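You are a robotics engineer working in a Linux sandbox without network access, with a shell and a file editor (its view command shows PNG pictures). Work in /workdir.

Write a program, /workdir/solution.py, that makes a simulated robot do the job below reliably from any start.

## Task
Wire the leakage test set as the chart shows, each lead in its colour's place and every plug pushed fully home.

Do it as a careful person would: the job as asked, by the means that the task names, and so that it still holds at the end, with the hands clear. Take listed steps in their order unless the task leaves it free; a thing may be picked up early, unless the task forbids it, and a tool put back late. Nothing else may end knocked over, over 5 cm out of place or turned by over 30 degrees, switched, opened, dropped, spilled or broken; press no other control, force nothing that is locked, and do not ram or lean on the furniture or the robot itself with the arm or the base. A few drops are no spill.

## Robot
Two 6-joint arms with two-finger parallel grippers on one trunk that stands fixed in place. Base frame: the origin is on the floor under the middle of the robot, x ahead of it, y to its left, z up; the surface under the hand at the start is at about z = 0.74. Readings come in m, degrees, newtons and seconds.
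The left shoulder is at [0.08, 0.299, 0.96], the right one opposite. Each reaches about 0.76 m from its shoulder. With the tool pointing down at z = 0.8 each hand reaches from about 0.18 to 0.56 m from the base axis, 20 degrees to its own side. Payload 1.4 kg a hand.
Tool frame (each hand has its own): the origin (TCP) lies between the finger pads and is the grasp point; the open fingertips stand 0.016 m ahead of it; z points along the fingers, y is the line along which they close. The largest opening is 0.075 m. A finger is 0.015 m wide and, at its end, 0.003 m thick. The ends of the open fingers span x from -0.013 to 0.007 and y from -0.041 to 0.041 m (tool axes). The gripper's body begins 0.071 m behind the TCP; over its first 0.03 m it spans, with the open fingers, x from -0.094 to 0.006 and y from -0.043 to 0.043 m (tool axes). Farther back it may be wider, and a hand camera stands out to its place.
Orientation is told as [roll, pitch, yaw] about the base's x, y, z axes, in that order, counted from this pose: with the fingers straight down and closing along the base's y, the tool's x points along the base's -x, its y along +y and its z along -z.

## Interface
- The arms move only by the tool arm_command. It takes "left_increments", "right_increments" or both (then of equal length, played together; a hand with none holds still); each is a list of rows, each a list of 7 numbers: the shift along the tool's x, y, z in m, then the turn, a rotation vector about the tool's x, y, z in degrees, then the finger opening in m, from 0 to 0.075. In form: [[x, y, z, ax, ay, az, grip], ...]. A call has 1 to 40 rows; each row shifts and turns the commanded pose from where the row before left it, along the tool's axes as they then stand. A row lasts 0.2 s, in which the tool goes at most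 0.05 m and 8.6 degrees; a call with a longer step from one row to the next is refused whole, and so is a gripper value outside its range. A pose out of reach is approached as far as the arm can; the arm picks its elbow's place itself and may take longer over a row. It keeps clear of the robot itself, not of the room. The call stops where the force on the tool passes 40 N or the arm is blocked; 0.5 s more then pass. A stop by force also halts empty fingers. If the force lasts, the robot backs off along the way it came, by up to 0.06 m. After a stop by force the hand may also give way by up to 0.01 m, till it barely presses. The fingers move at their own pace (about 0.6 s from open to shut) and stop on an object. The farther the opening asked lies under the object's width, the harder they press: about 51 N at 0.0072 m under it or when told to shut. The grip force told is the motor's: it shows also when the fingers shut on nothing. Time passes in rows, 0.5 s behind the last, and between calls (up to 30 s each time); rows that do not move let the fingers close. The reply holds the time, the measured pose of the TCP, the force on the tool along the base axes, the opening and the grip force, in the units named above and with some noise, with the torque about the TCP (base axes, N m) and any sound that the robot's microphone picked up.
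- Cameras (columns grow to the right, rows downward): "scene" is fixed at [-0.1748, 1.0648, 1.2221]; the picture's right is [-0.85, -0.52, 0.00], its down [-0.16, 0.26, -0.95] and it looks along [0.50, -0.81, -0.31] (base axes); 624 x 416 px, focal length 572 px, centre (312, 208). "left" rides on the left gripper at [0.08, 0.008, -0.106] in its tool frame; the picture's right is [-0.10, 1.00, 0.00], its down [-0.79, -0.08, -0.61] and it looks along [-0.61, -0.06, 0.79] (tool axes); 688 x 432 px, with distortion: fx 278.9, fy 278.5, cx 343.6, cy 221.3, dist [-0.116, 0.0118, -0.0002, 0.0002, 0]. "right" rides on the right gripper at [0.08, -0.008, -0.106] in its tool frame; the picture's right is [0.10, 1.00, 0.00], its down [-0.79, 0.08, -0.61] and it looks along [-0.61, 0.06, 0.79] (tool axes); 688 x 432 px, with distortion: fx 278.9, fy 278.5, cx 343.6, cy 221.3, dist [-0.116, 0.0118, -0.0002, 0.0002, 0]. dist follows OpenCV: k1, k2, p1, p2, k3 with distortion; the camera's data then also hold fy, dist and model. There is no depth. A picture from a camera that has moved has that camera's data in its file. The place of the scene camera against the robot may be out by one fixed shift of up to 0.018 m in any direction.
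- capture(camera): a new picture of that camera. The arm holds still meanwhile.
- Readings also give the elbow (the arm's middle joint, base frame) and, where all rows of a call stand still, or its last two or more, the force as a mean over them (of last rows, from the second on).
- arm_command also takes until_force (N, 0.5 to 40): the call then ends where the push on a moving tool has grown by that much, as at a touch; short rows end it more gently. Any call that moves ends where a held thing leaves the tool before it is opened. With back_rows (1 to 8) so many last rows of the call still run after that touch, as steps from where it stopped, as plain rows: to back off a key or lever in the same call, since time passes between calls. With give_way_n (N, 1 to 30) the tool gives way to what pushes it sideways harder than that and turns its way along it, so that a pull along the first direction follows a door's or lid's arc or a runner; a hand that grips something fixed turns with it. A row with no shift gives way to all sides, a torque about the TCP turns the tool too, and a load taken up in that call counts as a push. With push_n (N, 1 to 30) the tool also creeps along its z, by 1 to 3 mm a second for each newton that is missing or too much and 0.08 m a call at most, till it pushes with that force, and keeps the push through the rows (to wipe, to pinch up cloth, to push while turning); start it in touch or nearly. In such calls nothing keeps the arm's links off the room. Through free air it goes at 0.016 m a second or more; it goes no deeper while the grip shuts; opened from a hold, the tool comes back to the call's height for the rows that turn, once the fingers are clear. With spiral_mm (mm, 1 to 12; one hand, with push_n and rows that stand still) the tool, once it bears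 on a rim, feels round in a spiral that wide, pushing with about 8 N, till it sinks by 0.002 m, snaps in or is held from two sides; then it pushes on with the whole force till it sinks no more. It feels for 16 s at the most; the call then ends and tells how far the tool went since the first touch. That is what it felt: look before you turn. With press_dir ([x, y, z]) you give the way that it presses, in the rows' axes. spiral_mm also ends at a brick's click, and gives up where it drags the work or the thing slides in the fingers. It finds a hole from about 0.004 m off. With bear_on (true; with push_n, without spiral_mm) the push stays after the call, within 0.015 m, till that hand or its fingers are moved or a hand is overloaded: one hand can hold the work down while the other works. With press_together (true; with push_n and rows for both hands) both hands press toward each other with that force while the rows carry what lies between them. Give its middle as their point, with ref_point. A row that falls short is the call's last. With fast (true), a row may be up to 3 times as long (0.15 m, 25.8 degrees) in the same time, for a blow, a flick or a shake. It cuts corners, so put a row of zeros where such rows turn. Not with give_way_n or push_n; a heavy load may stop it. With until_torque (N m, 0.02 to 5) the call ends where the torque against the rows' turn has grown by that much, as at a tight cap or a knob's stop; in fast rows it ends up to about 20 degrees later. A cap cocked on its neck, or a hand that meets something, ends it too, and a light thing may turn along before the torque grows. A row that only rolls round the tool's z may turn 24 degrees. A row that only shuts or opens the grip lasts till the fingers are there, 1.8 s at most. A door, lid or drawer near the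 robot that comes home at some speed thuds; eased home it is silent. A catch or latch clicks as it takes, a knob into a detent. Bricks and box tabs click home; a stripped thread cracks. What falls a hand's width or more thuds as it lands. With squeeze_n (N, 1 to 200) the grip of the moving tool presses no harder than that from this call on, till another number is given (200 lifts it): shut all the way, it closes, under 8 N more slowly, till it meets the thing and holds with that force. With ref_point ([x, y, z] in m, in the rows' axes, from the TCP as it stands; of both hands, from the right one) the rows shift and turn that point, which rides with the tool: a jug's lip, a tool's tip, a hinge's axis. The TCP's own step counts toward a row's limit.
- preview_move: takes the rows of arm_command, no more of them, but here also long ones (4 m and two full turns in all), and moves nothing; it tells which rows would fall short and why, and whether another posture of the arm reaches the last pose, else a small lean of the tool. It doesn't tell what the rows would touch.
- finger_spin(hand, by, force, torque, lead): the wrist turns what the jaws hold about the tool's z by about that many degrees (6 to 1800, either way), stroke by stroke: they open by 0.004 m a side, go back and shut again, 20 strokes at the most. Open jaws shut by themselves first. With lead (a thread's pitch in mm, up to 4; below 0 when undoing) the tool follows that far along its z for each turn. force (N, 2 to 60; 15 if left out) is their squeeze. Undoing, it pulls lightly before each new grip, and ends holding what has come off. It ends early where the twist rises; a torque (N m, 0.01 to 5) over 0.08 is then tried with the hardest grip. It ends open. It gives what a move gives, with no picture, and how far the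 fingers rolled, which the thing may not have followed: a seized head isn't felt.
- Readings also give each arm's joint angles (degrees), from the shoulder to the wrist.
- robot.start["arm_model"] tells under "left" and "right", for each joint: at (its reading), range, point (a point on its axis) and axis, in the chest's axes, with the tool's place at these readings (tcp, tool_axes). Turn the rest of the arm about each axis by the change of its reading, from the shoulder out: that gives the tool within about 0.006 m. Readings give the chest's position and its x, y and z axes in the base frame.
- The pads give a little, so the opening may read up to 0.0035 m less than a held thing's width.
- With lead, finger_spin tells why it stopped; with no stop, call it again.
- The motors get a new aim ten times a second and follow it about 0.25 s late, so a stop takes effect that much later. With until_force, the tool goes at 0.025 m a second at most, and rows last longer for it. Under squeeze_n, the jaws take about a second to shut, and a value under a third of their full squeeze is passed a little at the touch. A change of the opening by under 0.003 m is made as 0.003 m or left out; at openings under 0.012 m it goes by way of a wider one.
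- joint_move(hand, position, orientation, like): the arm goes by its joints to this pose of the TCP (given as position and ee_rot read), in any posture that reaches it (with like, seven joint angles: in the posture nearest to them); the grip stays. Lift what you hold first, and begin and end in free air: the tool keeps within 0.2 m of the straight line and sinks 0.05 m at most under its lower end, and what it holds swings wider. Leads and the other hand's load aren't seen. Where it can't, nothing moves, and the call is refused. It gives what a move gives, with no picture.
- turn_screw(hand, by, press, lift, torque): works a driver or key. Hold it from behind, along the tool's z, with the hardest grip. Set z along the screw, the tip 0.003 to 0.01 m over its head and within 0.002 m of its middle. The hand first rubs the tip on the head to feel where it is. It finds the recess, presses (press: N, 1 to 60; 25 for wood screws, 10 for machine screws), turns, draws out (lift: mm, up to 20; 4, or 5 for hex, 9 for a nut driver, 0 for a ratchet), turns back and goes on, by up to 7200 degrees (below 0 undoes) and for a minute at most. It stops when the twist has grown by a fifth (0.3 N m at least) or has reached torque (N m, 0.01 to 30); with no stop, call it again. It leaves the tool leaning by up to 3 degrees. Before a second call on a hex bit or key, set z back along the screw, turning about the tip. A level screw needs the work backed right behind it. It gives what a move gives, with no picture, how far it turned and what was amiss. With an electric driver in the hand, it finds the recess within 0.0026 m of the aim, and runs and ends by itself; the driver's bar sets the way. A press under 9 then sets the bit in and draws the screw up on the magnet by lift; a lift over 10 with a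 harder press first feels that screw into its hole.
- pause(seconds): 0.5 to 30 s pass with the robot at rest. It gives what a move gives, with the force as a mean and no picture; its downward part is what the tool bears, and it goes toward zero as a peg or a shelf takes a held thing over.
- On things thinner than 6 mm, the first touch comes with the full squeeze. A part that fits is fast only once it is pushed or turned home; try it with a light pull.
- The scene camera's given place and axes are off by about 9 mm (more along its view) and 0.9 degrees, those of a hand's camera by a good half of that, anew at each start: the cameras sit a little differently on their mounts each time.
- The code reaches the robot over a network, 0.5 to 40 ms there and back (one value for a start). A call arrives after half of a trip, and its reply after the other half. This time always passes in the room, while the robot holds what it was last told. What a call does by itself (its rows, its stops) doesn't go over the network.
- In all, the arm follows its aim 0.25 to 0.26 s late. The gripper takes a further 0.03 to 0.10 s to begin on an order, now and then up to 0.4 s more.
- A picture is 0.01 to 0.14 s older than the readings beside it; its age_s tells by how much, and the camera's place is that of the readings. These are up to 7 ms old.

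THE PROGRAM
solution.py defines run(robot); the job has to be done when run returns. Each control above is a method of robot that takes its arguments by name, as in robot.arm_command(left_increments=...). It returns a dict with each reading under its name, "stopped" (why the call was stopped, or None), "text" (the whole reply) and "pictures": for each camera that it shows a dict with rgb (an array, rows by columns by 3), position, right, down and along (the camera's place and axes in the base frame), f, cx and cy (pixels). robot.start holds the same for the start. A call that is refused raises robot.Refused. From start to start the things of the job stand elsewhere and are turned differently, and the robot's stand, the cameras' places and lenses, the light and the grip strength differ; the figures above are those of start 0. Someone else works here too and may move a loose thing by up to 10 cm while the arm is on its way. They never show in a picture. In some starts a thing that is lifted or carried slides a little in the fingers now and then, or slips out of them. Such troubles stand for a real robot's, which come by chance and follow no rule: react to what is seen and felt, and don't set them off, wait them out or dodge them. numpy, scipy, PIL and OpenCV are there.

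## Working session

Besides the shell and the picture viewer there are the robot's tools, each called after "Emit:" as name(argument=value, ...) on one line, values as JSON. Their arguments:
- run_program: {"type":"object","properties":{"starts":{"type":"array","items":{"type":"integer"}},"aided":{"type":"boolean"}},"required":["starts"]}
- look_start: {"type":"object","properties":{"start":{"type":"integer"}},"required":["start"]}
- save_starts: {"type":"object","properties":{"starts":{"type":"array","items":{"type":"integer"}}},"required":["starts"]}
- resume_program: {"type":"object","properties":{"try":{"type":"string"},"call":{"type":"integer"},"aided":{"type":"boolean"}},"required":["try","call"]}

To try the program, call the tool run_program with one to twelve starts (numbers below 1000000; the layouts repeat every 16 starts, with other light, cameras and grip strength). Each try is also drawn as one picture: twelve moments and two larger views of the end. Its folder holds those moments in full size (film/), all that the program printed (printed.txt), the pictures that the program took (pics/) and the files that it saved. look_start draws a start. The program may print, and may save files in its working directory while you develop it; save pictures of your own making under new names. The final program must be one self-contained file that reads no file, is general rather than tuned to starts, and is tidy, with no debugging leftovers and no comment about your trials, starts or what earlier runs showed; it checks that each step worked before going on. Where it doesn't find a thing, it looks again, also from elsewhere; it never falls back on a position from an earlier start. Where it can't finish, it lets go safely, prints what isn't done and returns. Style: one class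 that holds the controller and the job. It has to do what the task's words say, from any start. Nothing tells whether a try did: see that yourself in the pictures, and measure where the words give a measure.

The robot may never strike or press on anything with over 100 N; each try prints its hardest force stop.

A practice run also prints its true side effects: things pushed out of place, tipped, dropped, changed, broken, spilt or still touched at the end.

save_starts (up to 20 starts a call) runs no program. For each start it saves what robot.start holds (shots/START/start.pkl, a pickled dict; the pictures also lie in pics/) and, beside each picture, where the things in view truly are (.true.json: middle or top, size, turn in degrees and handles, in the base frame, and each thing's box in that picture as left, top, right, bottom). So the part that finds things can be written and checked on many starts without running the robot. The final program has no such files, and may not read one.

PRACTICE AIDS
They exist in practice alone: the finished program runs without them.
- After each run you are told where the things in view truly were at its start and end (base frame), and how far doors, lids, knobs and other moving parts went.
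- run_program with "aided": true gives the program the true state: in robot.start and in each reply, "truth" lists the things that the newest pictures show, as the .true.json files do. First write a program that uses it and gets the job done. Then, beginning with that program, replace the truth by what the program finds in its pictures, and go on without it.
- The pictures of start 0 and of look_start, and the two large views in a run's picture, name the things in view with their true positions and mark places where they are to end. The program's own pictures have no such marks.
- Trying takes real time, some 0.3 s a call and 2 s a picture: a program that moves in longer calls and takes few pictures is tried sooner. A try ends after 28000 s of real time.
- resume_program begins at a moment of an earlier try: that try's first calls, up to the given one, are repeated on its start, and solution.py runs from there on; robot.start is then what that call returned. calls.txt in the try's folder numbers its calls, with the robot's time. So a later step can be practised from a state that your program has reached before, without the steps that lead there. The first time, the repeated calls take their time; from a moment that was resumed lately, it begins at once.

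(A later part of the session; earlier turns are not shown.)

```bash
cd /workdir; ls -R runs | head -70; head -c 6000 runs/002_start1/printed.txt | cut -c1-420; head -8 runs/002_start1/calls.txt | cut -c1-300
```

```text
runs:
002_start1

runs/002_start1:
calls.txt
film
film.png
log.pkl
pics
printed.txt
solution.py

runs/002_start1/film:
00_0s.png
01_4s.png
02_4s.png
03_7s.png
04_13s.png
05_13s.png
06_13s.png
07_19s.png
08_24s.png
09_29s.png
10_29s.png
11_29s.png

runs/002_start1/pics:
000_left.json
000_left.png
000_right.json
000_right.png
000_scene.json
000_scene.png
002_left.json
002_left.png
005_left.json
005_left.png
006_scene.json
006_scene.png
008_left.json
008_left.png
010_left.json
010_left.png
011_scene.json
011_scene.png
013_left.json
013_left.png
015_left.json
015_left.png
017_left.json
017_left.png
020_left.json
020_left.png
021_scene.json
021_scene.png
044_left.json
044_left.png
/workdir/runs/002_start1 ['.link', 'solution.py', 'printed.txt', 'pics'] True
[{'name': 'blue test lead', 'centre': [0.349, 0.356, 0.743], 'corners': [[0.285, 0.336, 0.742], [0.428, 0.317, 0.747], [0.437, 0.362, 0.747], [0.292, 0.393, 0.742]], 'top_z': 0.747}, {'name': 'blue banana plug', 'centre': [0.469, 0.356, 0.747], 'size': [0.014, 0.014, 0.049], 'yaw': -102.0, 'tilt': 90, 'foot_top_z': [0.74, 0.754]}, {'name': 'blue banana plug', 'centre': [0.46, 0.311, 0.747], 'size': [0.014, 0.014, 0.0
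left cmd [0.35 0.15 0.95] err [ 0.5  0.  -0.2] [-0.3  0.1 -0.1] F [-1.3, 0.5, 1.3] gap 0.075 None t 1.8 [] [29.8, 0.5, 0.0, 111.5, 45.9, 101.8, 27.4]
clock: 1.8
left_position: [0.3505, 0.15, 0.9498]
left_ee_rot: [-0.3, -24.9, 0.0]
left_ft_force: [-1.3, 0.5, 1.3]
left_wrist_torque: [0.03, 0.07, -0.01]
left_finger_gap: 0.075
left_grasp_force: 0.0
left_joint angles: [29.8, 0.5, 0.0, 111.5, 45.9, 101.8, 27.4]
left_elbow: [0.079, 0.2888, 1.2239]
right_position: [0.3003, -0.392, 0.9873]
right_ee_rot: [-0.3, 0.2, -0.2]
right_ft_force: [1.1, -0.2, 0.5]
right_wrist_torque: [0.01, -0.01, -0.01]
right_finger_gap: 0.075
right_grasp_force: 0.1
right_joint angles: [-17.7, 5.8, 0.0, 96.9, 77.4, 90.4, -17.6]
right_elbow: [0.1051, -0.3138, 1.2232]
left joints allow a turn about the tool's z of: [150.0, -90.0]
chest position: [0.0001, -0.0, 0.96]
chest axes: [[1.0, 0.0, 0.0], [0.0, 1.0, 0.0], [0.0, 0.0, 1.0]]
dict_keys(['stopped', 'text', 'clock', 'left_position', 'left_ee_rot', 'left_ft_force', 'left_wrist_torque', 'left_finger_gap', 'left_grasp_force', 'left_joint angles', 'left_elbow', 'right_position', 'right_ee_rot', 'right_ft_force', 'right_wrist_torque', 'right_finger_gap', 'right_grasp_force', 'right_joint angles', 'right_elbow', "left joints allow a turn about the tool's z of", 'chest position', 'chest axes', 'tr
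taken
dict_keys(['stopped', 'text', 'taken', 'truth', 'pictures'])
left cmd [0.35 0.15 0.95] err [ 0.9 -0.2 -0.9] [0. 0. 0.] F [-0.2, -0.1, 0.9] gap 0.0 None t 3.0 [] [30.0, 0.6, 0.0, 111.6, 45.7, 102.2, 27.6]
left cmd [0.35 0.15 0.95] err [ 0.9 -0.2 -0.9] [0. 0. 0.] F [0.4, -0.2, -0.1] gap 0.0 None t 3.7 [] [30.0, 0.6, 0.0, 111.6, 45.7, 102.2, 27.6]
left cmd [0.45 0.15 0.85] err [-0.1 -1.2  0.1] [0.1 0.1 0.2] F [-4.1, 1.5, 0.5] gap 0.075 None t 5.3 [] [22.9, 25.7, 0.0, 104.0, 27.1, 99.7, 21.2]
left cmd [0.5  0.25 0.8 ] err [-1.1  0.5  0.9] [0.1 0.1 0.3] F [-3.1, 0.4, 0.6] gap 0.075 None t 7.0 [] [7.0, 34.8, 0.0, 102.4, 18.0, 93.2, 6.6]
left cmd [0.5  0.15 0.8 ] err [ 1.8 -0.1  0.8] [-0.2 -0.1 -0.1] F [-3.2, 0.3, 0.6] gap 0.075 None t 8.4 [] [20.0, 39.6, 0.0, 94.0, 22.5, 98.2, 18.2]
left cmd [0.5  0.05 0.8 ] err [ 1.6 -1.3  0.7] [-0.1  0.  -0.1] F [-4.2, 3.3, 0.6] gap 0.075 None t 9.8 [] [31.4, 49.3, 0.0, 76.2, 32.8, 102.6, 28.9]
left cmd [ 0.5  -0.05  0.8 ] err [-1.1  0.  -0.7] [0.  0.1 0. ] F [-5.5, 5.7, 0.7] gap 0.075 None t 11.3 [] [40.5, 66.7, 0.0, 43.1, 50.8, 105.9, 37.8]
left cmd [0.5  0.15 0.8 ] err [-1.2  0.6 -0.1] [ 0.  -0.1  0.3] F [2.9, -1.3, -0.5] gap 0.0144 None t 13.3 [] [20.1, 39.3, 0.0, 94.8, 22.2, 98.5, 18.6]
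left cmd [0.5   0.151 0.8  ] err [-1.5  1.5 -0.6] [0.  0.  0.3] F [2.1, 0.7, -0.9] gap 0.0144 None t 14.1 [] [19.9, 39.2, 0.0, 95.1, 22.0, 98.4, 18.4]
left cmd [0.5   0.152 0.8  ] err [-0.8  0.5 -0.5] [ 0.  -0.1  0.3] F [-0.3, -0.1, -0.6] gap 0.0144 None t 14.9 [] [19.9, 39.3, 0.0, 95.0, 22.1, 98.4, 18.4]
left cmd [0.5   0.153 0.8  ] err [-1.   0.4 -0.9] [ 0.  -0.1  0.3] F [0.5, 0.3, -0.7] gap 0.0144 None t 15.6 [] [19.8, 39.2, 0.0, 95.1, 21.9, 98.4, 18.3]
left cmd [0.5   0.154 0.8  ] err [-0.6  0.3 -0.6] [ 0.  -0.1  0.3] F [1.0, -0.3, -0.5] gap 0.0144 None t 16.4 [] [19.6, 39.2, 0.0, 95.1, 21.9, 98.3, 18.1]
left cmd [0.5   0.155 0.8  ] err [-0.8 -0.3 -0.4] [ 0.  -0.1  0.3] F [2.6, -0.8, -0.2] gap 0.0144 None t 17.1 [] [19.6, 39.1, 0.0, 95.2, 21.9, 98.3, 18.1]
left cmd
1 1.8 s arm_command
2 1.8 s capture
3 3.0 s arm_command
4 3.7 s arm_command
5 3.7 s capture
6 3.8 s capture
7 5.3 s arm_command
8 5.4 s capture
```

View /workdir/runs/002_start1/film.png

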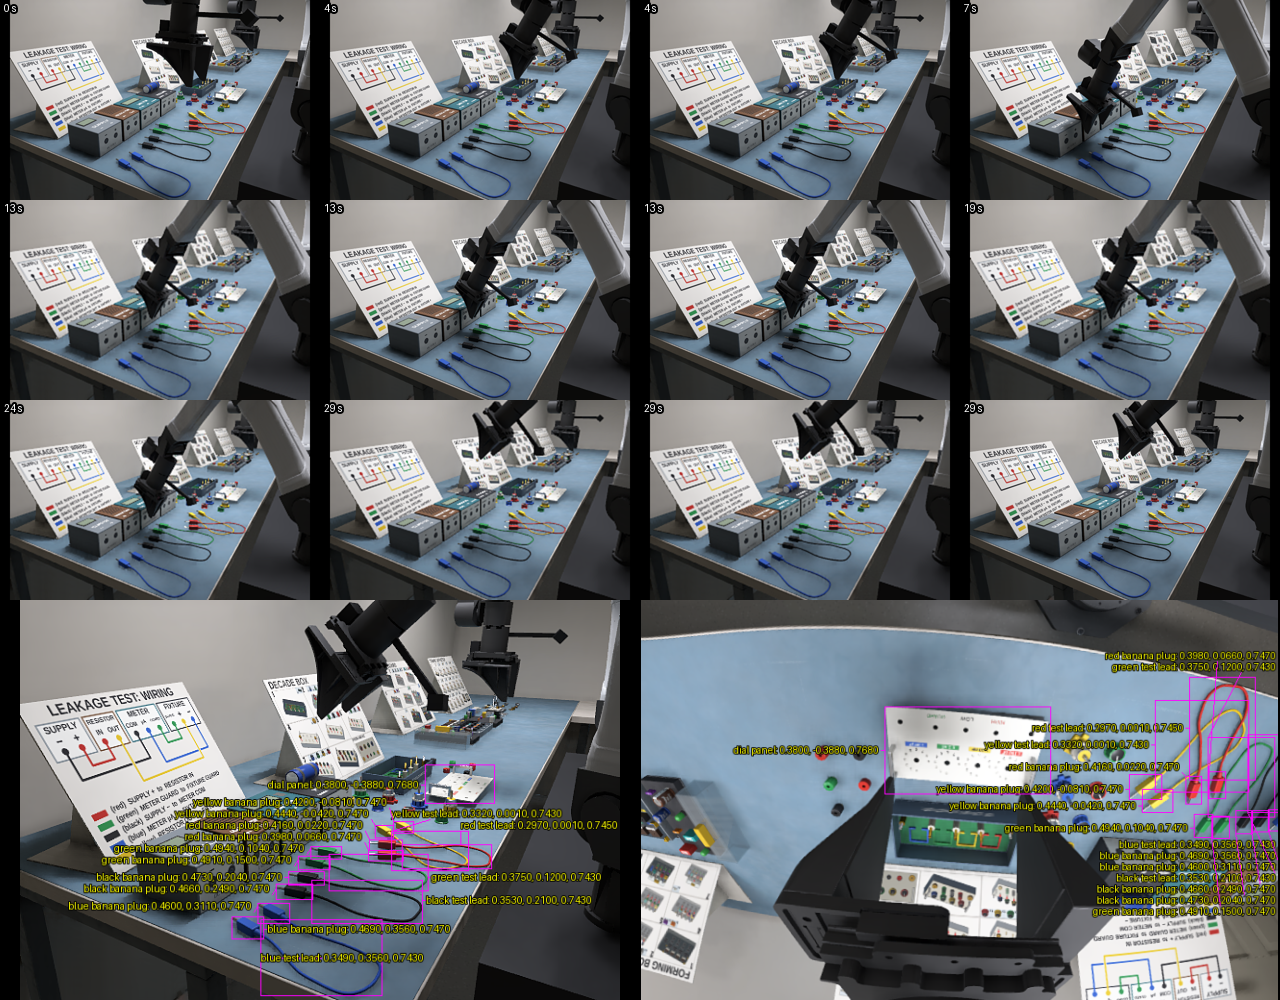

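```bash
cd /workdir; cat > mont.py <<'EOF'
import sys, cv2, numpy as np
def mont(files,out,cols=2,scale=1.0,rot=True):
    ims=[]
    for f in files:
        im=cv2.imread(f) if isinstance(f,str) else f
        if rot and isinstance(f,str) and 'scene' not in f and 'film' not in f: im=im[::-1,::-1].copy()
        im=cv2.resize(im,None,fx=scale,fy=scale,interpolation=cv2.INTER_CUBIC if scale>1 else cv2.INTER_AREA)
        if isinstance(f,str): cv2.putText(im,f.split('/')[-1],(3,12),0,.4,(0,255,255),1)
        ims.append(im)
    H=max(i.shape[0] for i in ims);W=max(i.shape[1] for i in ims)
    rows=(len(ims)+cols-1)//cols
    m=np.zeros((rows*H,cols*W,3),np.uint8)
    for k,i in enumerate(ims): m[k//cols*H:k//cols*H+i.shape[0],k%cols*W:k%cols*W+i.shape[1]]=i
    cv2.imwrite(out,m)
if __name__=='__main__':
    mont(sys.argv[3:],'v/m.png',int(sys.argv[1]),float(sys.argv[2]))
EOF
P=runs/002_start1/pics; python3 mont.py 2 1 $P/002_left.png $P/005_left.png $P/008_left.png $P/010_left.png $P/020_left.png $P/044_left.png
```

```text
(no output)
```

View /workdir/v/m.png

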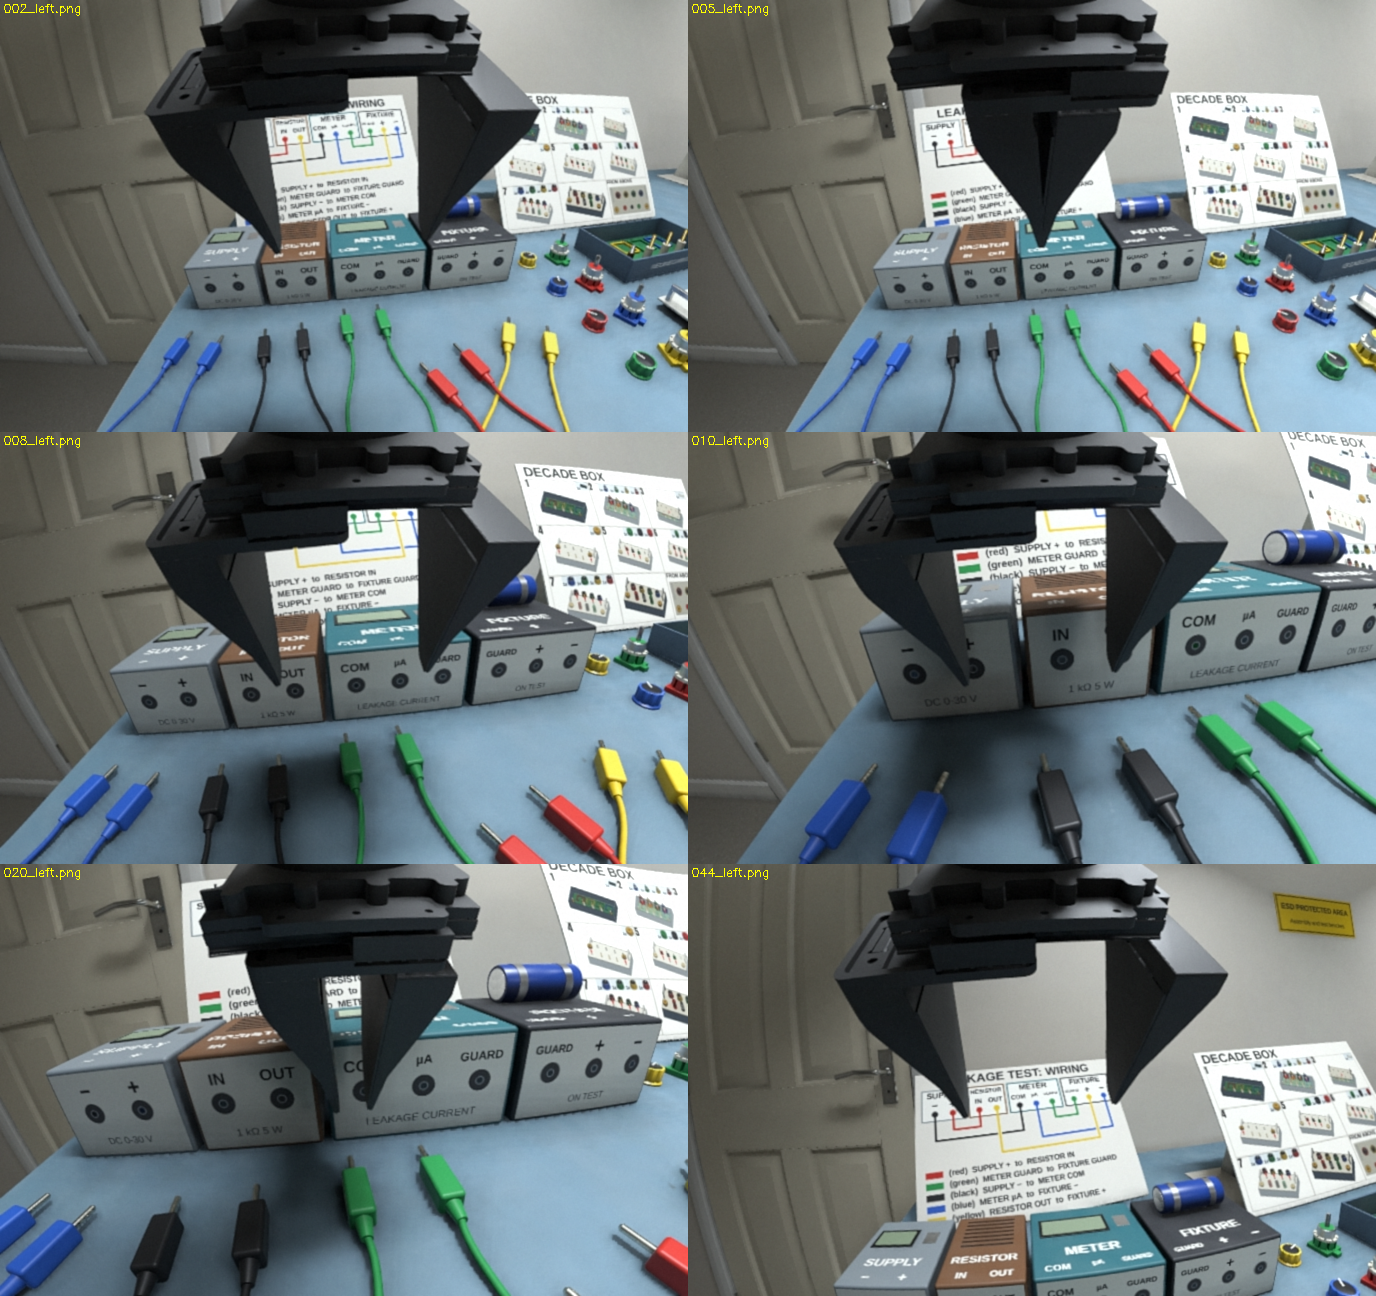

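```bash
cd /workdir; python3 -c "
import cv2,numpy as np
P='runs/002_start1/pics/'
def crop(f,x0,y0,w,h,s=4,g=0.7):
    im=cv2.imread(P+f)[::-1,::-1][y0:y0+h,x0:x0+w]
    im=(255*(im/255.)**g).astype(np.uint8)
    return cv2.resize(im,None,fx=s,fy=s,interpolation=cv2.INTER_CUBIC)
a=crop('020_left.png',240,130,330,150); b=crop('010_left.png',320,260,330,150)
cv2.imwrite('v/m.png',np.vstack([a,b]))
"
```

```text
(no output)
```

View /workdir/v/m.png

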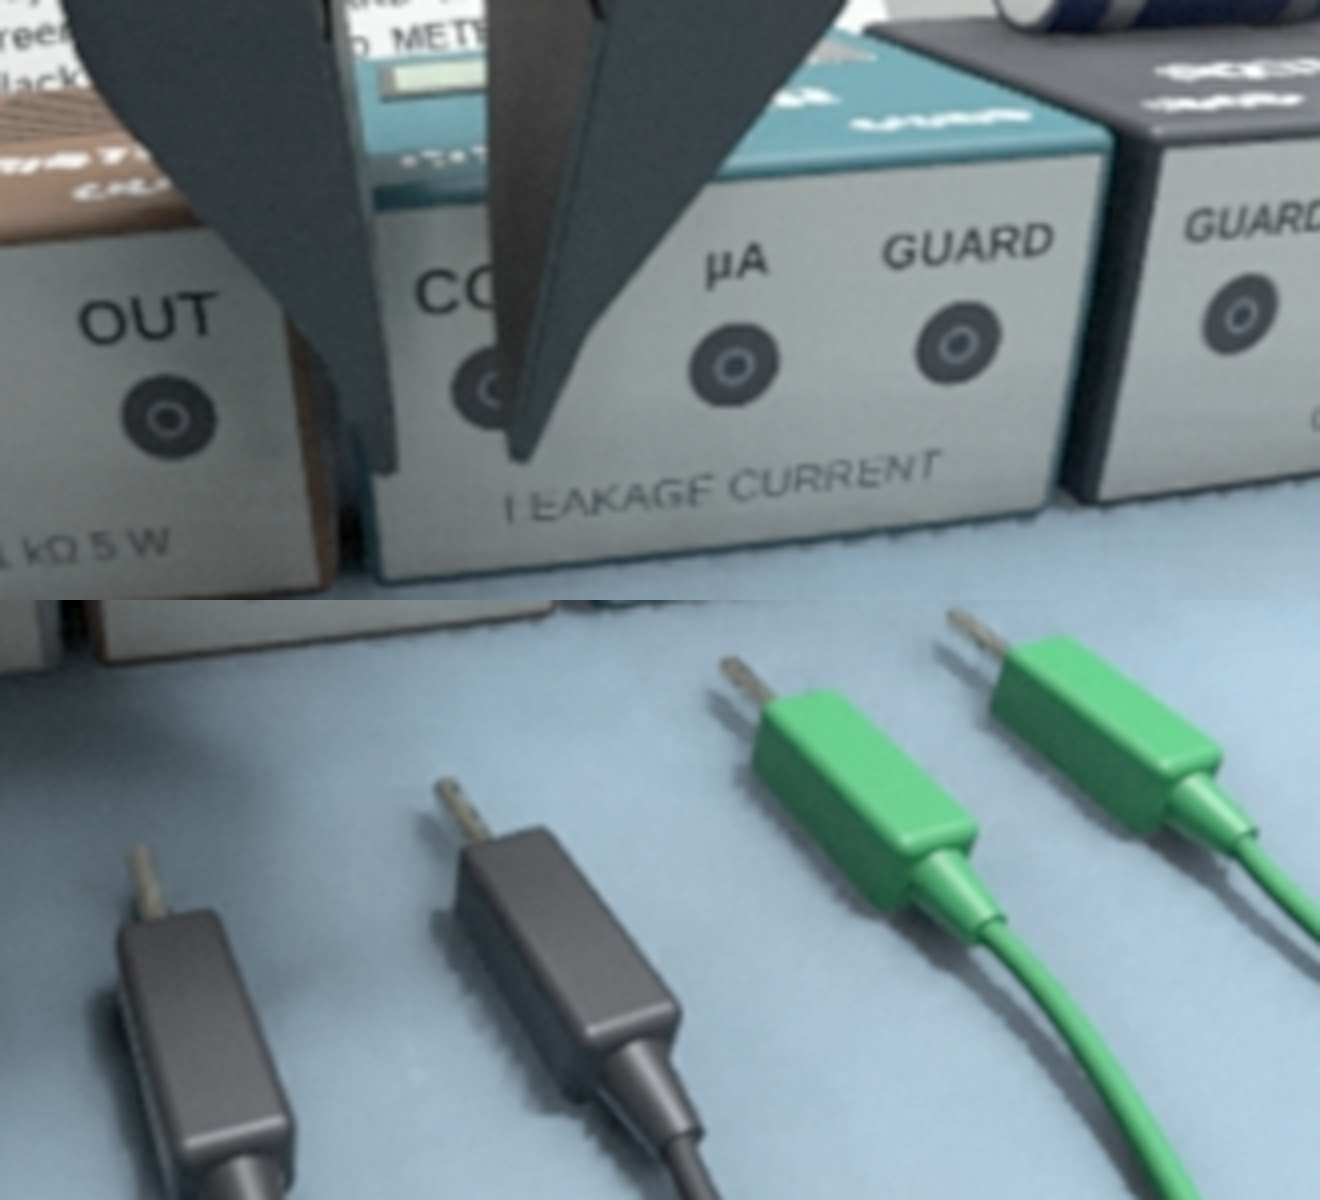

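```bash
cd /workdir; cat > dev.py <<'EOF'
import numpy as np, pickle, os, time
from scipy.spatial.transform import Rotation as Rot
R0=np.diag([-1.,1,-1])
def rot(e): return Rot.from_euler('xyz',e,degrees=True).as_matrix()@R0
def ori(yaw,tilt,roll=0): return rot([roll,-tilt,yaw])
class C:
    def __init__(s,robot,verbose=False):
        s.r=robot; s.last=robot.start; s.log=[]; s.verbose=verbose
        s.cmd={h:s.pose(h) for h in('left','right')}; s.grip={h:s.last[h+'_finger_gap'] for h in('left','right')}
    def pose(s,h): return np.array(s.last[h+'_position']),rot(s.last[h+'_ee_rot'])
    def move(s,h,p,R,grip=None,step=.03,still=0,**kw):
        p0,Ra=s.cmd[h]; p=np.array(p,float)
        if grip is not None: s.grip[h]=grip
        rv=Rot.from_matrix(Ra.T@R).as_rotvec()
        n=int(max(1,np.ceil(np.linalg.norm(p-p0)/step),np.ceil(np.degrees(np.linalg.norm(rv))/7)))
        rows=[];Rc=Ra
        for i in range(n):
            rows.append([*(Rc.T@(p-p0)/n),*np.degrees(rv/n),s.grip[h]]); Rc=Rc@Rot.from_rotvec(rv/n).as_matrix()
        rows+=[[0]*6+[s.grip[h]]]*still
        s.last=s.r.arm_command(**{h+'_increments':[[float(v) for v in r] for r in rows]},**kw); s.cmd[h]=(p,R)
        q,Q=s.pose(h)
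        if s.verbose or s.last['stopped']: print(h,'cmd',p.round(4),'err',((q-p)*1000).round(1),np.degrees(Rot.from_matrix(Q@R.T).as_rotvec()).round(1),'F',s.last[h+'_ft_force'],'gap',s.last[h+'_finger_gap'],s.last['stopped'],'t',s.last['clock'])
    def cap(s,h):
        o=s.r.capture(camera=h); s.log.append(dict(cam=h,pic=o['pictures'][h],truth=o.get('truth'),read={k:v for k,v in s.last.items() if k not in('pictures','truth','arm_model')})); return o
    def save(s): pickle.dump(s.log,open('log.pkl','wb'))
EOF
cat > solution.py <<'EOF'
import sys; sys.path.insert(0,'/workdir')
from dev import *
def run(robot):
    c=C(robot)
    P=[t['centre'] for t in robot.start['truth'] if 'plug' in t['name']]
    yc=np.mean([p[1] for p in P])-0.02; xm=max(p[0] for p in P)
    park={'left':[.28,.42,1.0],'right':[.28,-.42,1.0]}
    for h in park: c.move(h,park[h],ori(0,0))
    for h,sg in(('left',1),('right',-1)):
        c.move(h,[.33,yc,.96],ori(0,15),grip=0.0,still=2); c.cap(h)
        c.move(h,[.40,yc,1.0],ori(0,45),grip=0.075,still=2); c.cap(h)
        c.move(h,[.36,yc+sg*.1,.92],ori(0,0),grip=0.0,still=2); c.cap(h)
        c.move(h,[.36,yc+sg*.1,.92],ori(0,0),grip=0.075,still=3); c.cap(h)
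        for x,y,z,yaw,t,g in[(xm-.08,.15,.86,-30,25,.03),(xm-.08,-.05,.86,30,25,.03),(xm-.08,.05,.80,0,20,.075),(xm,.15,.79,0,25,.014),(xm,.05,.79,0,25,.03),(xm,-.05,.79,0,25,.014),(xm-.1,.1,.79,50,20,.03),(xm-.1,.0,.79,-50,20,.03)]:
            c.move(h,[x,yc+sg*y,z],ori(yaw*sg,t),grip=g,still=2); c.cap(h)
        c.move(h,[.33,yc+sg*.1,.96],ori(0,15),grip=0.075); c.move(h,park[h],ori(0,0))
    c.move('left',[.40,.16,.90],ori(0,0),grip=.014,still=2)
    c.move('right',[.40,-.15,.93],ori(85,45),grip=.075,still=2); c.cap('right')
    c.move('left',[.40,.16,.90],ori(0,0),grip=.075,still=3); c.cap('right')
    c.save()
EOF
```

```text
(no output)
```

Emit:
run_program(starts=[1,6,13], aided=true)

```text
start 1: the program ran to its end; ended at 78 s after 59 calls; force stops 0; side effects: none; picture: runs/003_start1/film.png
truly, at the start (base frame, m): blue test lead middle [0.349, 0.356, 0.743]; blue banana plug middle [0.469, 0.356, 0.747], turned -102.0 degrees; blue banana plug middle [0.46, 0.311, 0.747], turned -102.0 degrees; black test lead middle [0.353, 0.21, 0.743]; black banana plug middle [0.466, 0.249, 0.747], turned -82.0 degrees; black banana plug middle [0.473, 0.204, 0.747], turned -82.0 degrees; green test lead middle [0.375, 0.12, 0.743]; green banana plug middle [0.491, 0.15, 0.747], turned -86.0 degrees; green banana plug middle [0.494, 0.104, 0.747], turned -86.0 degrees; red test lead middle [0.297, 0.001, 0.745]; red banana plug middle [0.398, 0.066, 0.747], turned -66.0 degrees; red banana plug middle [0.416, 0.022, 0.747], turned -72.0 degrees; yellow test lead middle [0.332, 0.001, 0.743]; yellow banana plug middle [0.444, -0.042, 0.747], turned -122.0 degrees; yellow banana plug middle [0.42, -0.081, 0.747], turned -121.0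 degrees; dial panel middle [0.38, -0.388, 0.768], turned -90.0 degrees
truly, at the end (base frame, m): blue test lead middle [0.349, 0.356, 0.743]; blue banana plug middle [0.469, 0.356, 0.747], turned -102.0 degrees; blue banana plug middle [0.46, 0.311, 0.747], turned -102.0 degrees; black test lead middle [0.353, 0.21, 0.743]; black banana plug middle [0.466, 0.249, 0.747], turned -82.0 degrees; black banana plug middle [0.473, 0.204, 0.747], turned -82.0 degrees; green test lead middle [0.375, 0.12, 0.743]; green banana plug middle [0.491, 0.15, 0.747], turned -86.0 degrees; green banana plug middle [0.494, 0.104, 0.747], turned -86.0 degrees; red test lead middle [0.297, 0.001, 0.745]; red banana plug middle [0.398, 0.066, 0.747], turned -66.0 degrees; red banana plug middle [0.416, 0.022, 0.747], turned -72.0 degrees; yellow test lead middle [0.332, 0.001, 0.743]; yellow banana plug middle [0.444, -0.042, 0.747], turned -122.0 degrees; yellow banana plug middle [0.42, -0.081, 0.747], turned -121.0 degrees; blue switch deck middle [0.429, -0.221, 0.767], turned -65.0 degrees

start 6: the program ran to its end; ended at 78 s after 59 calls; force stops 0; side effects: none; picture: runs/003_start6/film.png
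truly, at the start (base frame, m): blue test lead middle [0.349, 0.206, 0.744]; blue banana plug middle [0.45, 0.27, 0.747], turned -66.0 degrees; blue banana plug middle [0.468, 0.227, 0.747], turned -71.0 degrees; black test lead middle [0.374, 0.146, 0.743]; black banana plug middle [0.491, 0.178, 0.747], turned -83.0 degrees; black banana plug middle [0.493, 0.133, 0.747], turned -86.0 degrees; green test lead middle [0.313, 0.013, 0.743]; green banana plug middle [0.417, 0.072, 0.747], turned -72.0 degrees; green banana plug middle [0.432, 0.028, 0.747], turned -72.0 degrees; red test lead middle [0.307, -0.102, 0.743]; red banana plug middle [0.417, -0.054, 0.747], turned -77.0 degrees; red banana plug middle [0.427, -0.098, 0.747], turned -77.0 degrees; yellow test lead middle [0.369, -0.202, 0.743]; yellow banana plug middle [0.481, -0.157, 0.747], turned -78.0 degrees; yellow banana plug middle [0.49, -0.203, 0.747], turned -79.0 degrees; dial panel middle [0.38, -0.488, 0.768], turned -90.0 degrees
truly, at the end (base frame, m): blue test lead middle [0.349, 0.206, 0.744]; blue banana plug middle [0.45, 0.27, 0.747], turned -66.0 degrees; blue banana plug middle [0.468, 0.227, 0.747], turned -71.0 degrees; black test lead middle [0.374, 0.146, 0.743]; black banana plug middle [0.491, 0.178, 0.747], turned -83.0 degrees; black banana plug middle [0.493, 0.133, 0.747], turned -86.0 degrees; green test lead middle [0.313, 0.013, 0.743]; green banana plug middle [0.417, 0.072, 0.747], turned -72.0 degrees; green banana plug middle [0.432, 0.028, 0.747], turned -72.0 degrees; red test lead middle [0.307, -0.102, 0.743]; red banana plug middle [0.417, -0.054, 0.747], turned -77.0 degrees; red banana plug middle [0.427, -0.098, 0.747], turned -77.0 degrees; yellow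 test lead middle [0.369, -0.202, 0.743]; yellow banana plug middle [0.481, -0.157, 0.747], turned -78.0 degrees; yellow banana plug middle [0.49, -0.203, 0.747], turned -79.0 degrees; red pointer knob middle [0.432, -0.26, 0.749], turned -50.0 degrees

start 13: the program ran to its end; ended at 81 s after 59 calls; force stops 0; side effects: none; picture: runs/003_start13/film.png
truly, at the start (base frame, m): blue test lead middle [0.241, 0.244, 0.743]; blue banana plug middle [0.36, 0.264, 0.747], turned -92.0 degrees; blue banana plug middle [0.358, 0.218, 0.747], turned -92.0 degrees; black test lead middle [0.289, 0.085, 0.743]; black banana plug middle [0.382, 0.16, 0.747], turned -63.0 degrees; black banana plug middle [0.404, 0.12, 0.747], turned -62.0 degrees; green test lead middle [0.245, 0.053, 0.744]; green banana plug middle [0.365, 0.061, 0.747], turned -90.0 degrees; green banana plug middle [0.36, 0.016, 0.747], turned -99.0 degrees; red test lead middle [0.299, -0.129, 0.748]; red banana plug middle [0.394, -0.055, 0.747], turned -62.0 degrees; red banana plug middle [0.415, -0.096, 0.747], turned -62.0 degrees; yellow test lead middle [0.239, -0.138, 0.743]; yellow banana plug middle [0.359, -0.144, 0.747], turned -104.0 degrees; yellow banana plug middle [0.348, -0.189, 0.747], turned -104.0 degrees; green pointer knob middle [0.31, -0.26, 0.749], turned -75.0 degrees
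truly, at the end (base frame, m): blue test lead middle [0.241, 0.244, 0.743]; blue banana plug middle [0.36, 0.264, 0.747], turned -92.0 degrees; blue banana plug middle [0.358, 0.218, 0.747], turned -92.0 degrees; black test lead middle [0.289, 0.085, 0.743]; black banana plug middle [0.382, 0.16, 0.747], turned -63.0 degrees; black banana plug middle [0.404, 0.12, 0.747], turned -62.0 degrees; green test lead middle [0.245, 0.053, 0.744]; green banana plug middle [0.365, 0.061, 0.747], turned -90.0 degrees; green banana plug middle [0.36, 0.016, 0.747], turned -99.0 degrees; red test lead middle [0.299, -0.129, 0.748]; red banana plug middle [0.394, -0.055, 0.747], turned -62.0 degrees; red banana plug middle [0.415, -0.096, 0.747], turned -62.0 degrees; yellow test lead middle [0.239, -0.138, 0.743]; yellow banana plug middle [0.359, -0.144, 0.747], turned -104.0 degrees; yellow banana plug middle [0.348, -0.189, 0.747], turned -104.0 degrees; red pointer knob middle [0.382, -0.26, 0.749], turned -50.0 degrees
```

```bash
cd /workdir; P=runs/003_start6/pics; ls $P/*.png | xargs -n1 basename | tr '\n' ' '; python3 mont.py 3 0.66 $(ls $P/*left.png | tail -n 12); python3 -c "
import cv2,numpy as np,glob
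f=sorted(glob.glob('runs/003_start6/pics/*right.png'))[-2:]
ims=[(255*(cv2.imread(x)[::-1,::-1][60:400,200:560]/255.)**.55).astype(np.uint8) for x in f]
cv2.imwrite('v/m2.png',cv2.resize(np.hstack(ims),None,fx=1.9,fy=1.9,interpolation=cv2.INTER_CUBIC))"
```

```text
000_left.png 000_right.png 000_scene.png 005_left.png 007_left.png 009_left.png 012_left.png 014_left.png 016_left.png 019_left.png 021_left.png 023_left.png 026_left.png 028_left.png 031_left.png 036_right.png 038_right.png 040_right.png 043_right.png 045_right.png 047_right.png 050_right.png 052_right.png 054_right.png 057_right.png 059_right.png 062_right.png 069_right.png 071_right.png 
```

View /workdir/v/m.png

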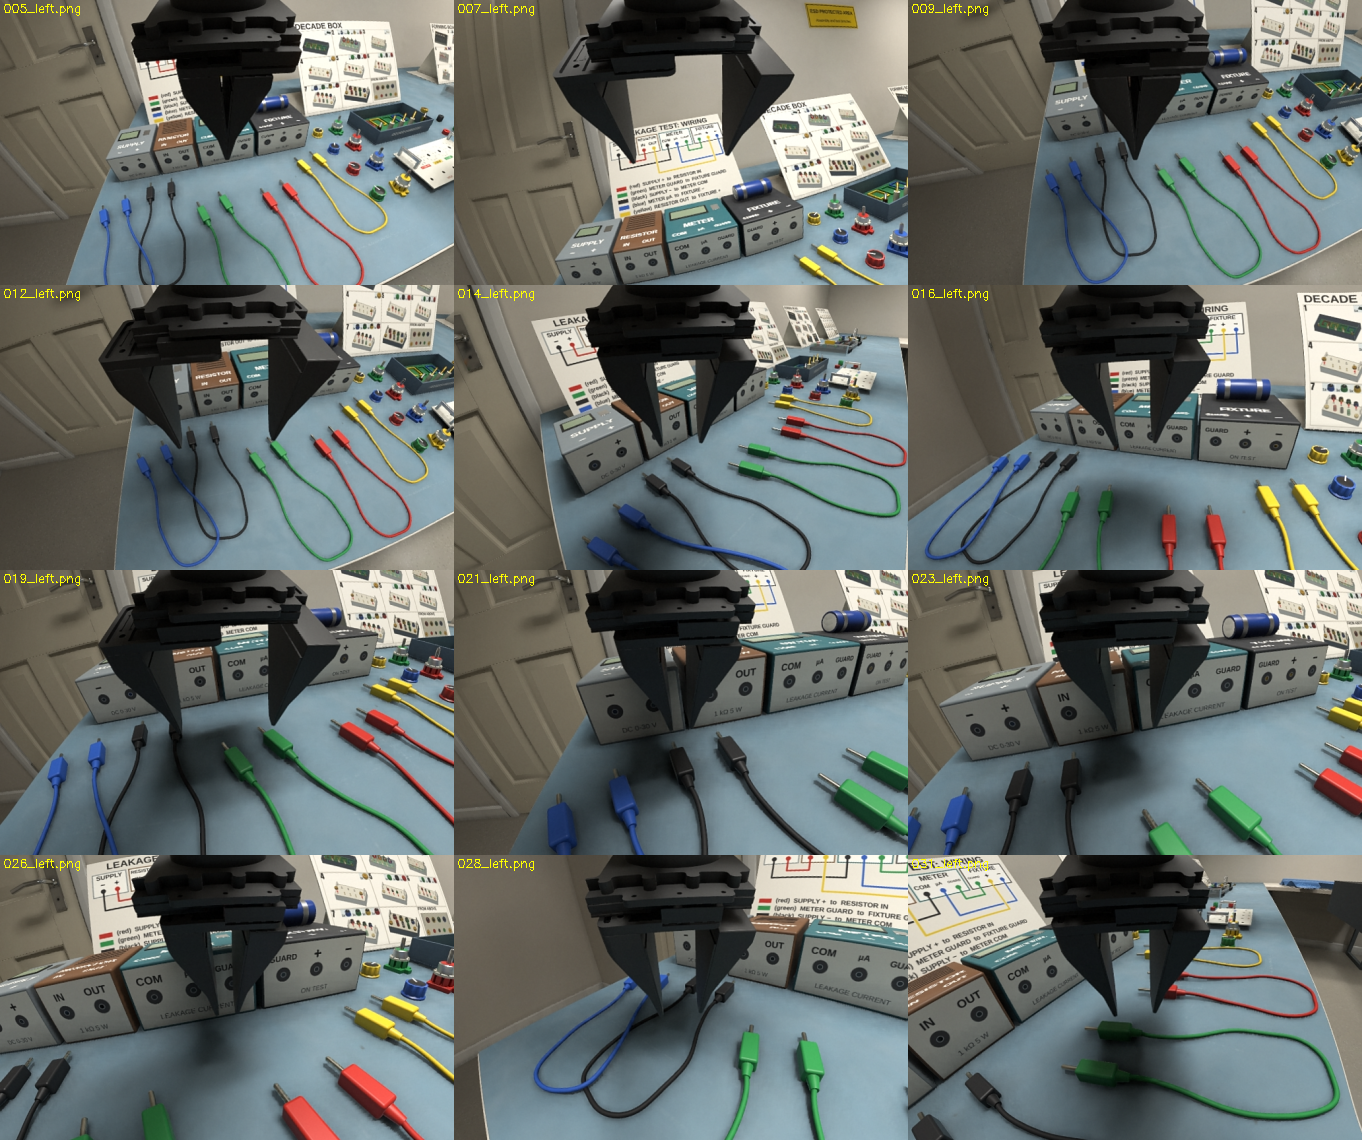

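View /workdir/v/m2.png

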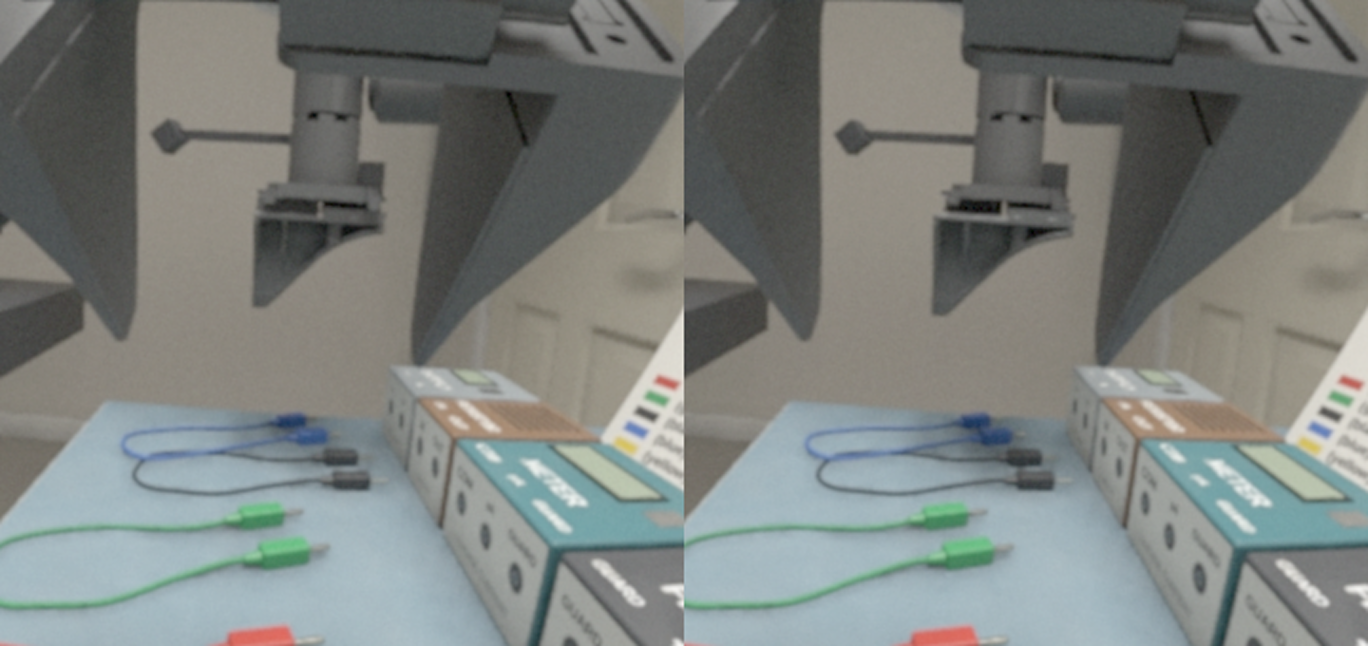

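```bash
cd /workdir; cat > an.py <<'EOF'
import numpy as np, cv2, pickle
from scipy.spatial.transform import Rotation as Rot
from scipy.optimize import least_squares
np.set_printoptions(suppress=True,precision=4,linewidth=170)
def KD(p): return np.array([[p['f'],0,p['cx']],[0,p['fy'],p['cy']],[0,0,1.]]),np.array(p['dist'])
def proj(p,Pc):
    x=Pc[...,0]/Pc[...,2];y=Pc[...,1]/Pc[...,2];r=x*x+y*y;k1,k2,p1,p2,k3=p['dist']
    g=1+r*(k1+r*(k2+r*k3))
    return np.stack([p['f']*(x*g+2*p1*x*y+p2*(r+2*x*x))+p['cx'],p['fy']*(y*g+p1*(r+2*y*y)+2*p2*x*y)+p['cy']],-1)
def rays(p,uv):
    K,D=KD(p); n=cv2.undistortPointsIter(np.array(uv,float).reshape(-1,1,2),K,D,None,None,(3,40,1e-9)).reshape(-1,2)
    return np.c_[n,np.ones(len(n))]
def campose(p):
    R=np.c_[p['right'],p['down'],p['along']]; return Rot.from_matrix(R).as_matrix(),np.array(p['position'])
EOF
python3 -c "
from an import *
L=pickle.load(open('runs/003_start1/log.pkl','rb'))
e=L[0];p=e['pic'];im=p['rgb']
R,t=campose(p)
hsv=cv2.cvtColor(im,cv2.COLOR_RGB2HSV)
out=cv2.resize(im[:,:,::-1],None,fx=2,fy=2,interpolation=cv2.INTER_CUBIC)
for th in e['truth']:
    if 'plug' in th['name']:
        u=proj(p,(np.array(th['centre'])-t)@R); cv2.circle(out,tuple((u*2+.5).astype(int)),3,(255,0,255),-1)
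cv2.imwrite('v/m.png',out[::-1,::-1][300:800])
print(e['truth'][1])
"
```

```text
{'name': 'blue banana plug', 'centre': [0.469, 0.356, 0.747], 'size': [0.014, 0.014, 0.049], 'yaw': -102.0, 'tilt': 90, 'foot_top_z': [0.74, 0.754]}
```

View /workdir/v/m.png

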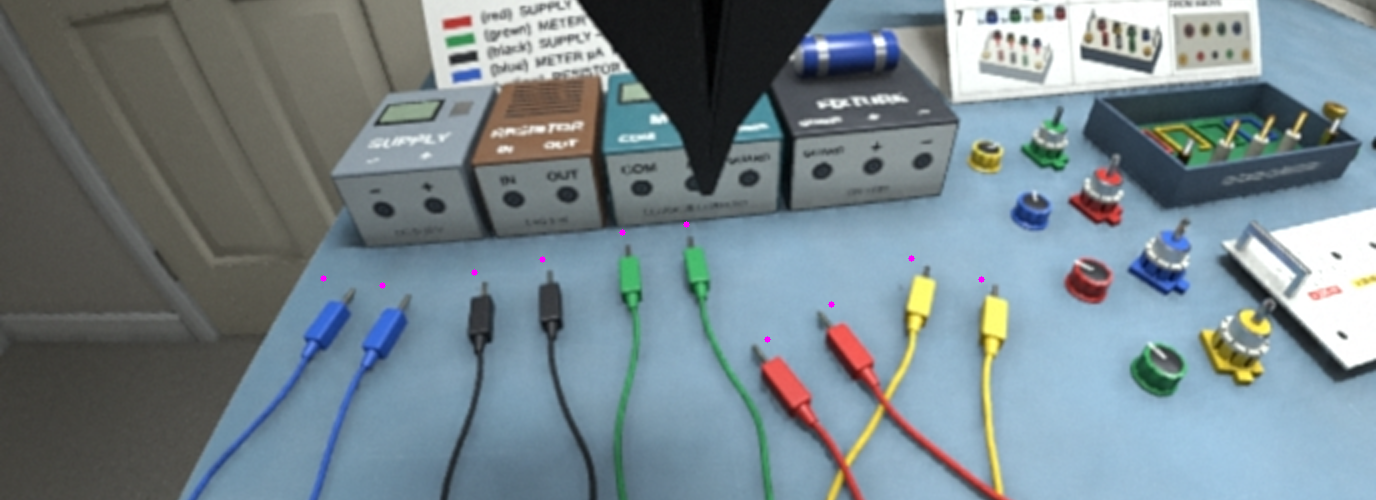

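```bash
cd /workdir; cat > a1.py <<'EOF'
from an import *
L=pickle.load(open('runs/003_start1/log.pkl','rb'))
e=L[0];p=e['pic'];R,t=campose(p)
uv=lambda a:np.array([[(1374.5-x)/2,(862.5-y-300)/2] for x,y in a])
B=uv([(327,324),(385,331),(481,317),(550,304),(630,276),(697,266),(787,386),(849,348),(921,299),(994,319)])
W=np.array([np.array(t_['centre'])-.0085*np.array([np.cos(np.radians(t_['yaw']+90)),np.sin(np.radians(t_['yaw']+90)),0]) for t_ in e['truth'] if 'plug' in t_['name']])
def f(x): return (proj(p,(W-t-x[3:])@(Rot.from_rotvec(x[:3]).as_matrix()@R))-B).ravel()
s=least_squares(f,np.zeros(6));print(np.degrees(s.x[:3]),s.x[3:],s.fun.round(1))
R=Rot.from_rotvec(s.x[:3]).as_matrix()@R;t=t+s.x[3:]
d=rays(p,uv([(364,246),(485,238),(493,236),(600,230),(613,226),(778,212),(791,209),(942,196)]))@R.T
P=t+d*((.74-t[2])/d[:,2])[:,None];print(P)
a=np.polyfit(P[:,1],P[:,0],1);print(a)
def face(u):
    d=rays(p,uv(u))@R.T;k=(a[0]*t[1]+a[1]-t[0])/(d[:,0]-a[0]*d[:,1]);return t+d*k[:,None]
print(face([(333,178),(468,170),(474,166),(597,158),(604,154),(783,139),(796,136),(958,121)]))
S=face([(384,210),(435,206),(514,199),(567,195),(641,188),(695,183),(749,178),(822,171),(873,166),(923,161)]);print(S,np.diff(S[:,1]))
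EOF
python3 a1.py
```

```text
[ 1.3425 -3.3095  0.5896] [-0.0004 -0.0056  0.002 ] [ 0.2  0.2  0.3 -0.2 -0.4 -0.4 -0.3  0.1 -0.4  0.1  0.   0.1  0.8  0.5 -0.4 -0.3  0.1  0.5 -0.1 -0.4]
[[ 0.5406  0.3635  0.74  ]
 [ 0.5391  0.2639  0.74  ]
 [ 0.5405  0.2579  0.74  ]
 [ 0.5369  0.1737  0.74  ]
 [ 0.5399  0.1637  0.74  ]
 [ 0.5374  0.0348  0.74  ]
 [ 0.5392  0.024   0.74  ]
 [ 0.5348 -0.0997  0.74  ]]
[0.0104 0.537 ]
[[ 0.5407  0.3596  0.8097]
 [ 0.5397  0.2586  0.8071]
 [ 0.5396  0.2533  0.8102]
 [ 0.5387  0.1661  0.8082]
 [ 0.5387  0.1608  0.8112]
 [ 0.5374  0.0343  0.8107]
 [ 0.5373  0.025   0.8123]
 [ 0.536  -0.0968  0.8126]]
[[ 0.5405  0.3329  0.7758]
 [ 0.54    0.2927  0.776 ]
 [ 0.5394  0.2323  0.7768]
 [ 0.539   0.1929  0.7765]
 [ 0.5384  0.1382  0.7772]
 [ 0.538   0.0983  0.7774]
 [ 0.5376  0.0582  0.7775]
 [ 0.537   0.0031  0.7777]
 [ 0.5366 -0.0364  0.7777]
 [ 0.5362 -0.0763  0.7778]] [-0.0402 -0.0604 -0.0394 -0.0547 -0.0398 -0.0401 -0.0551 -0.0395 -0.0399]
```

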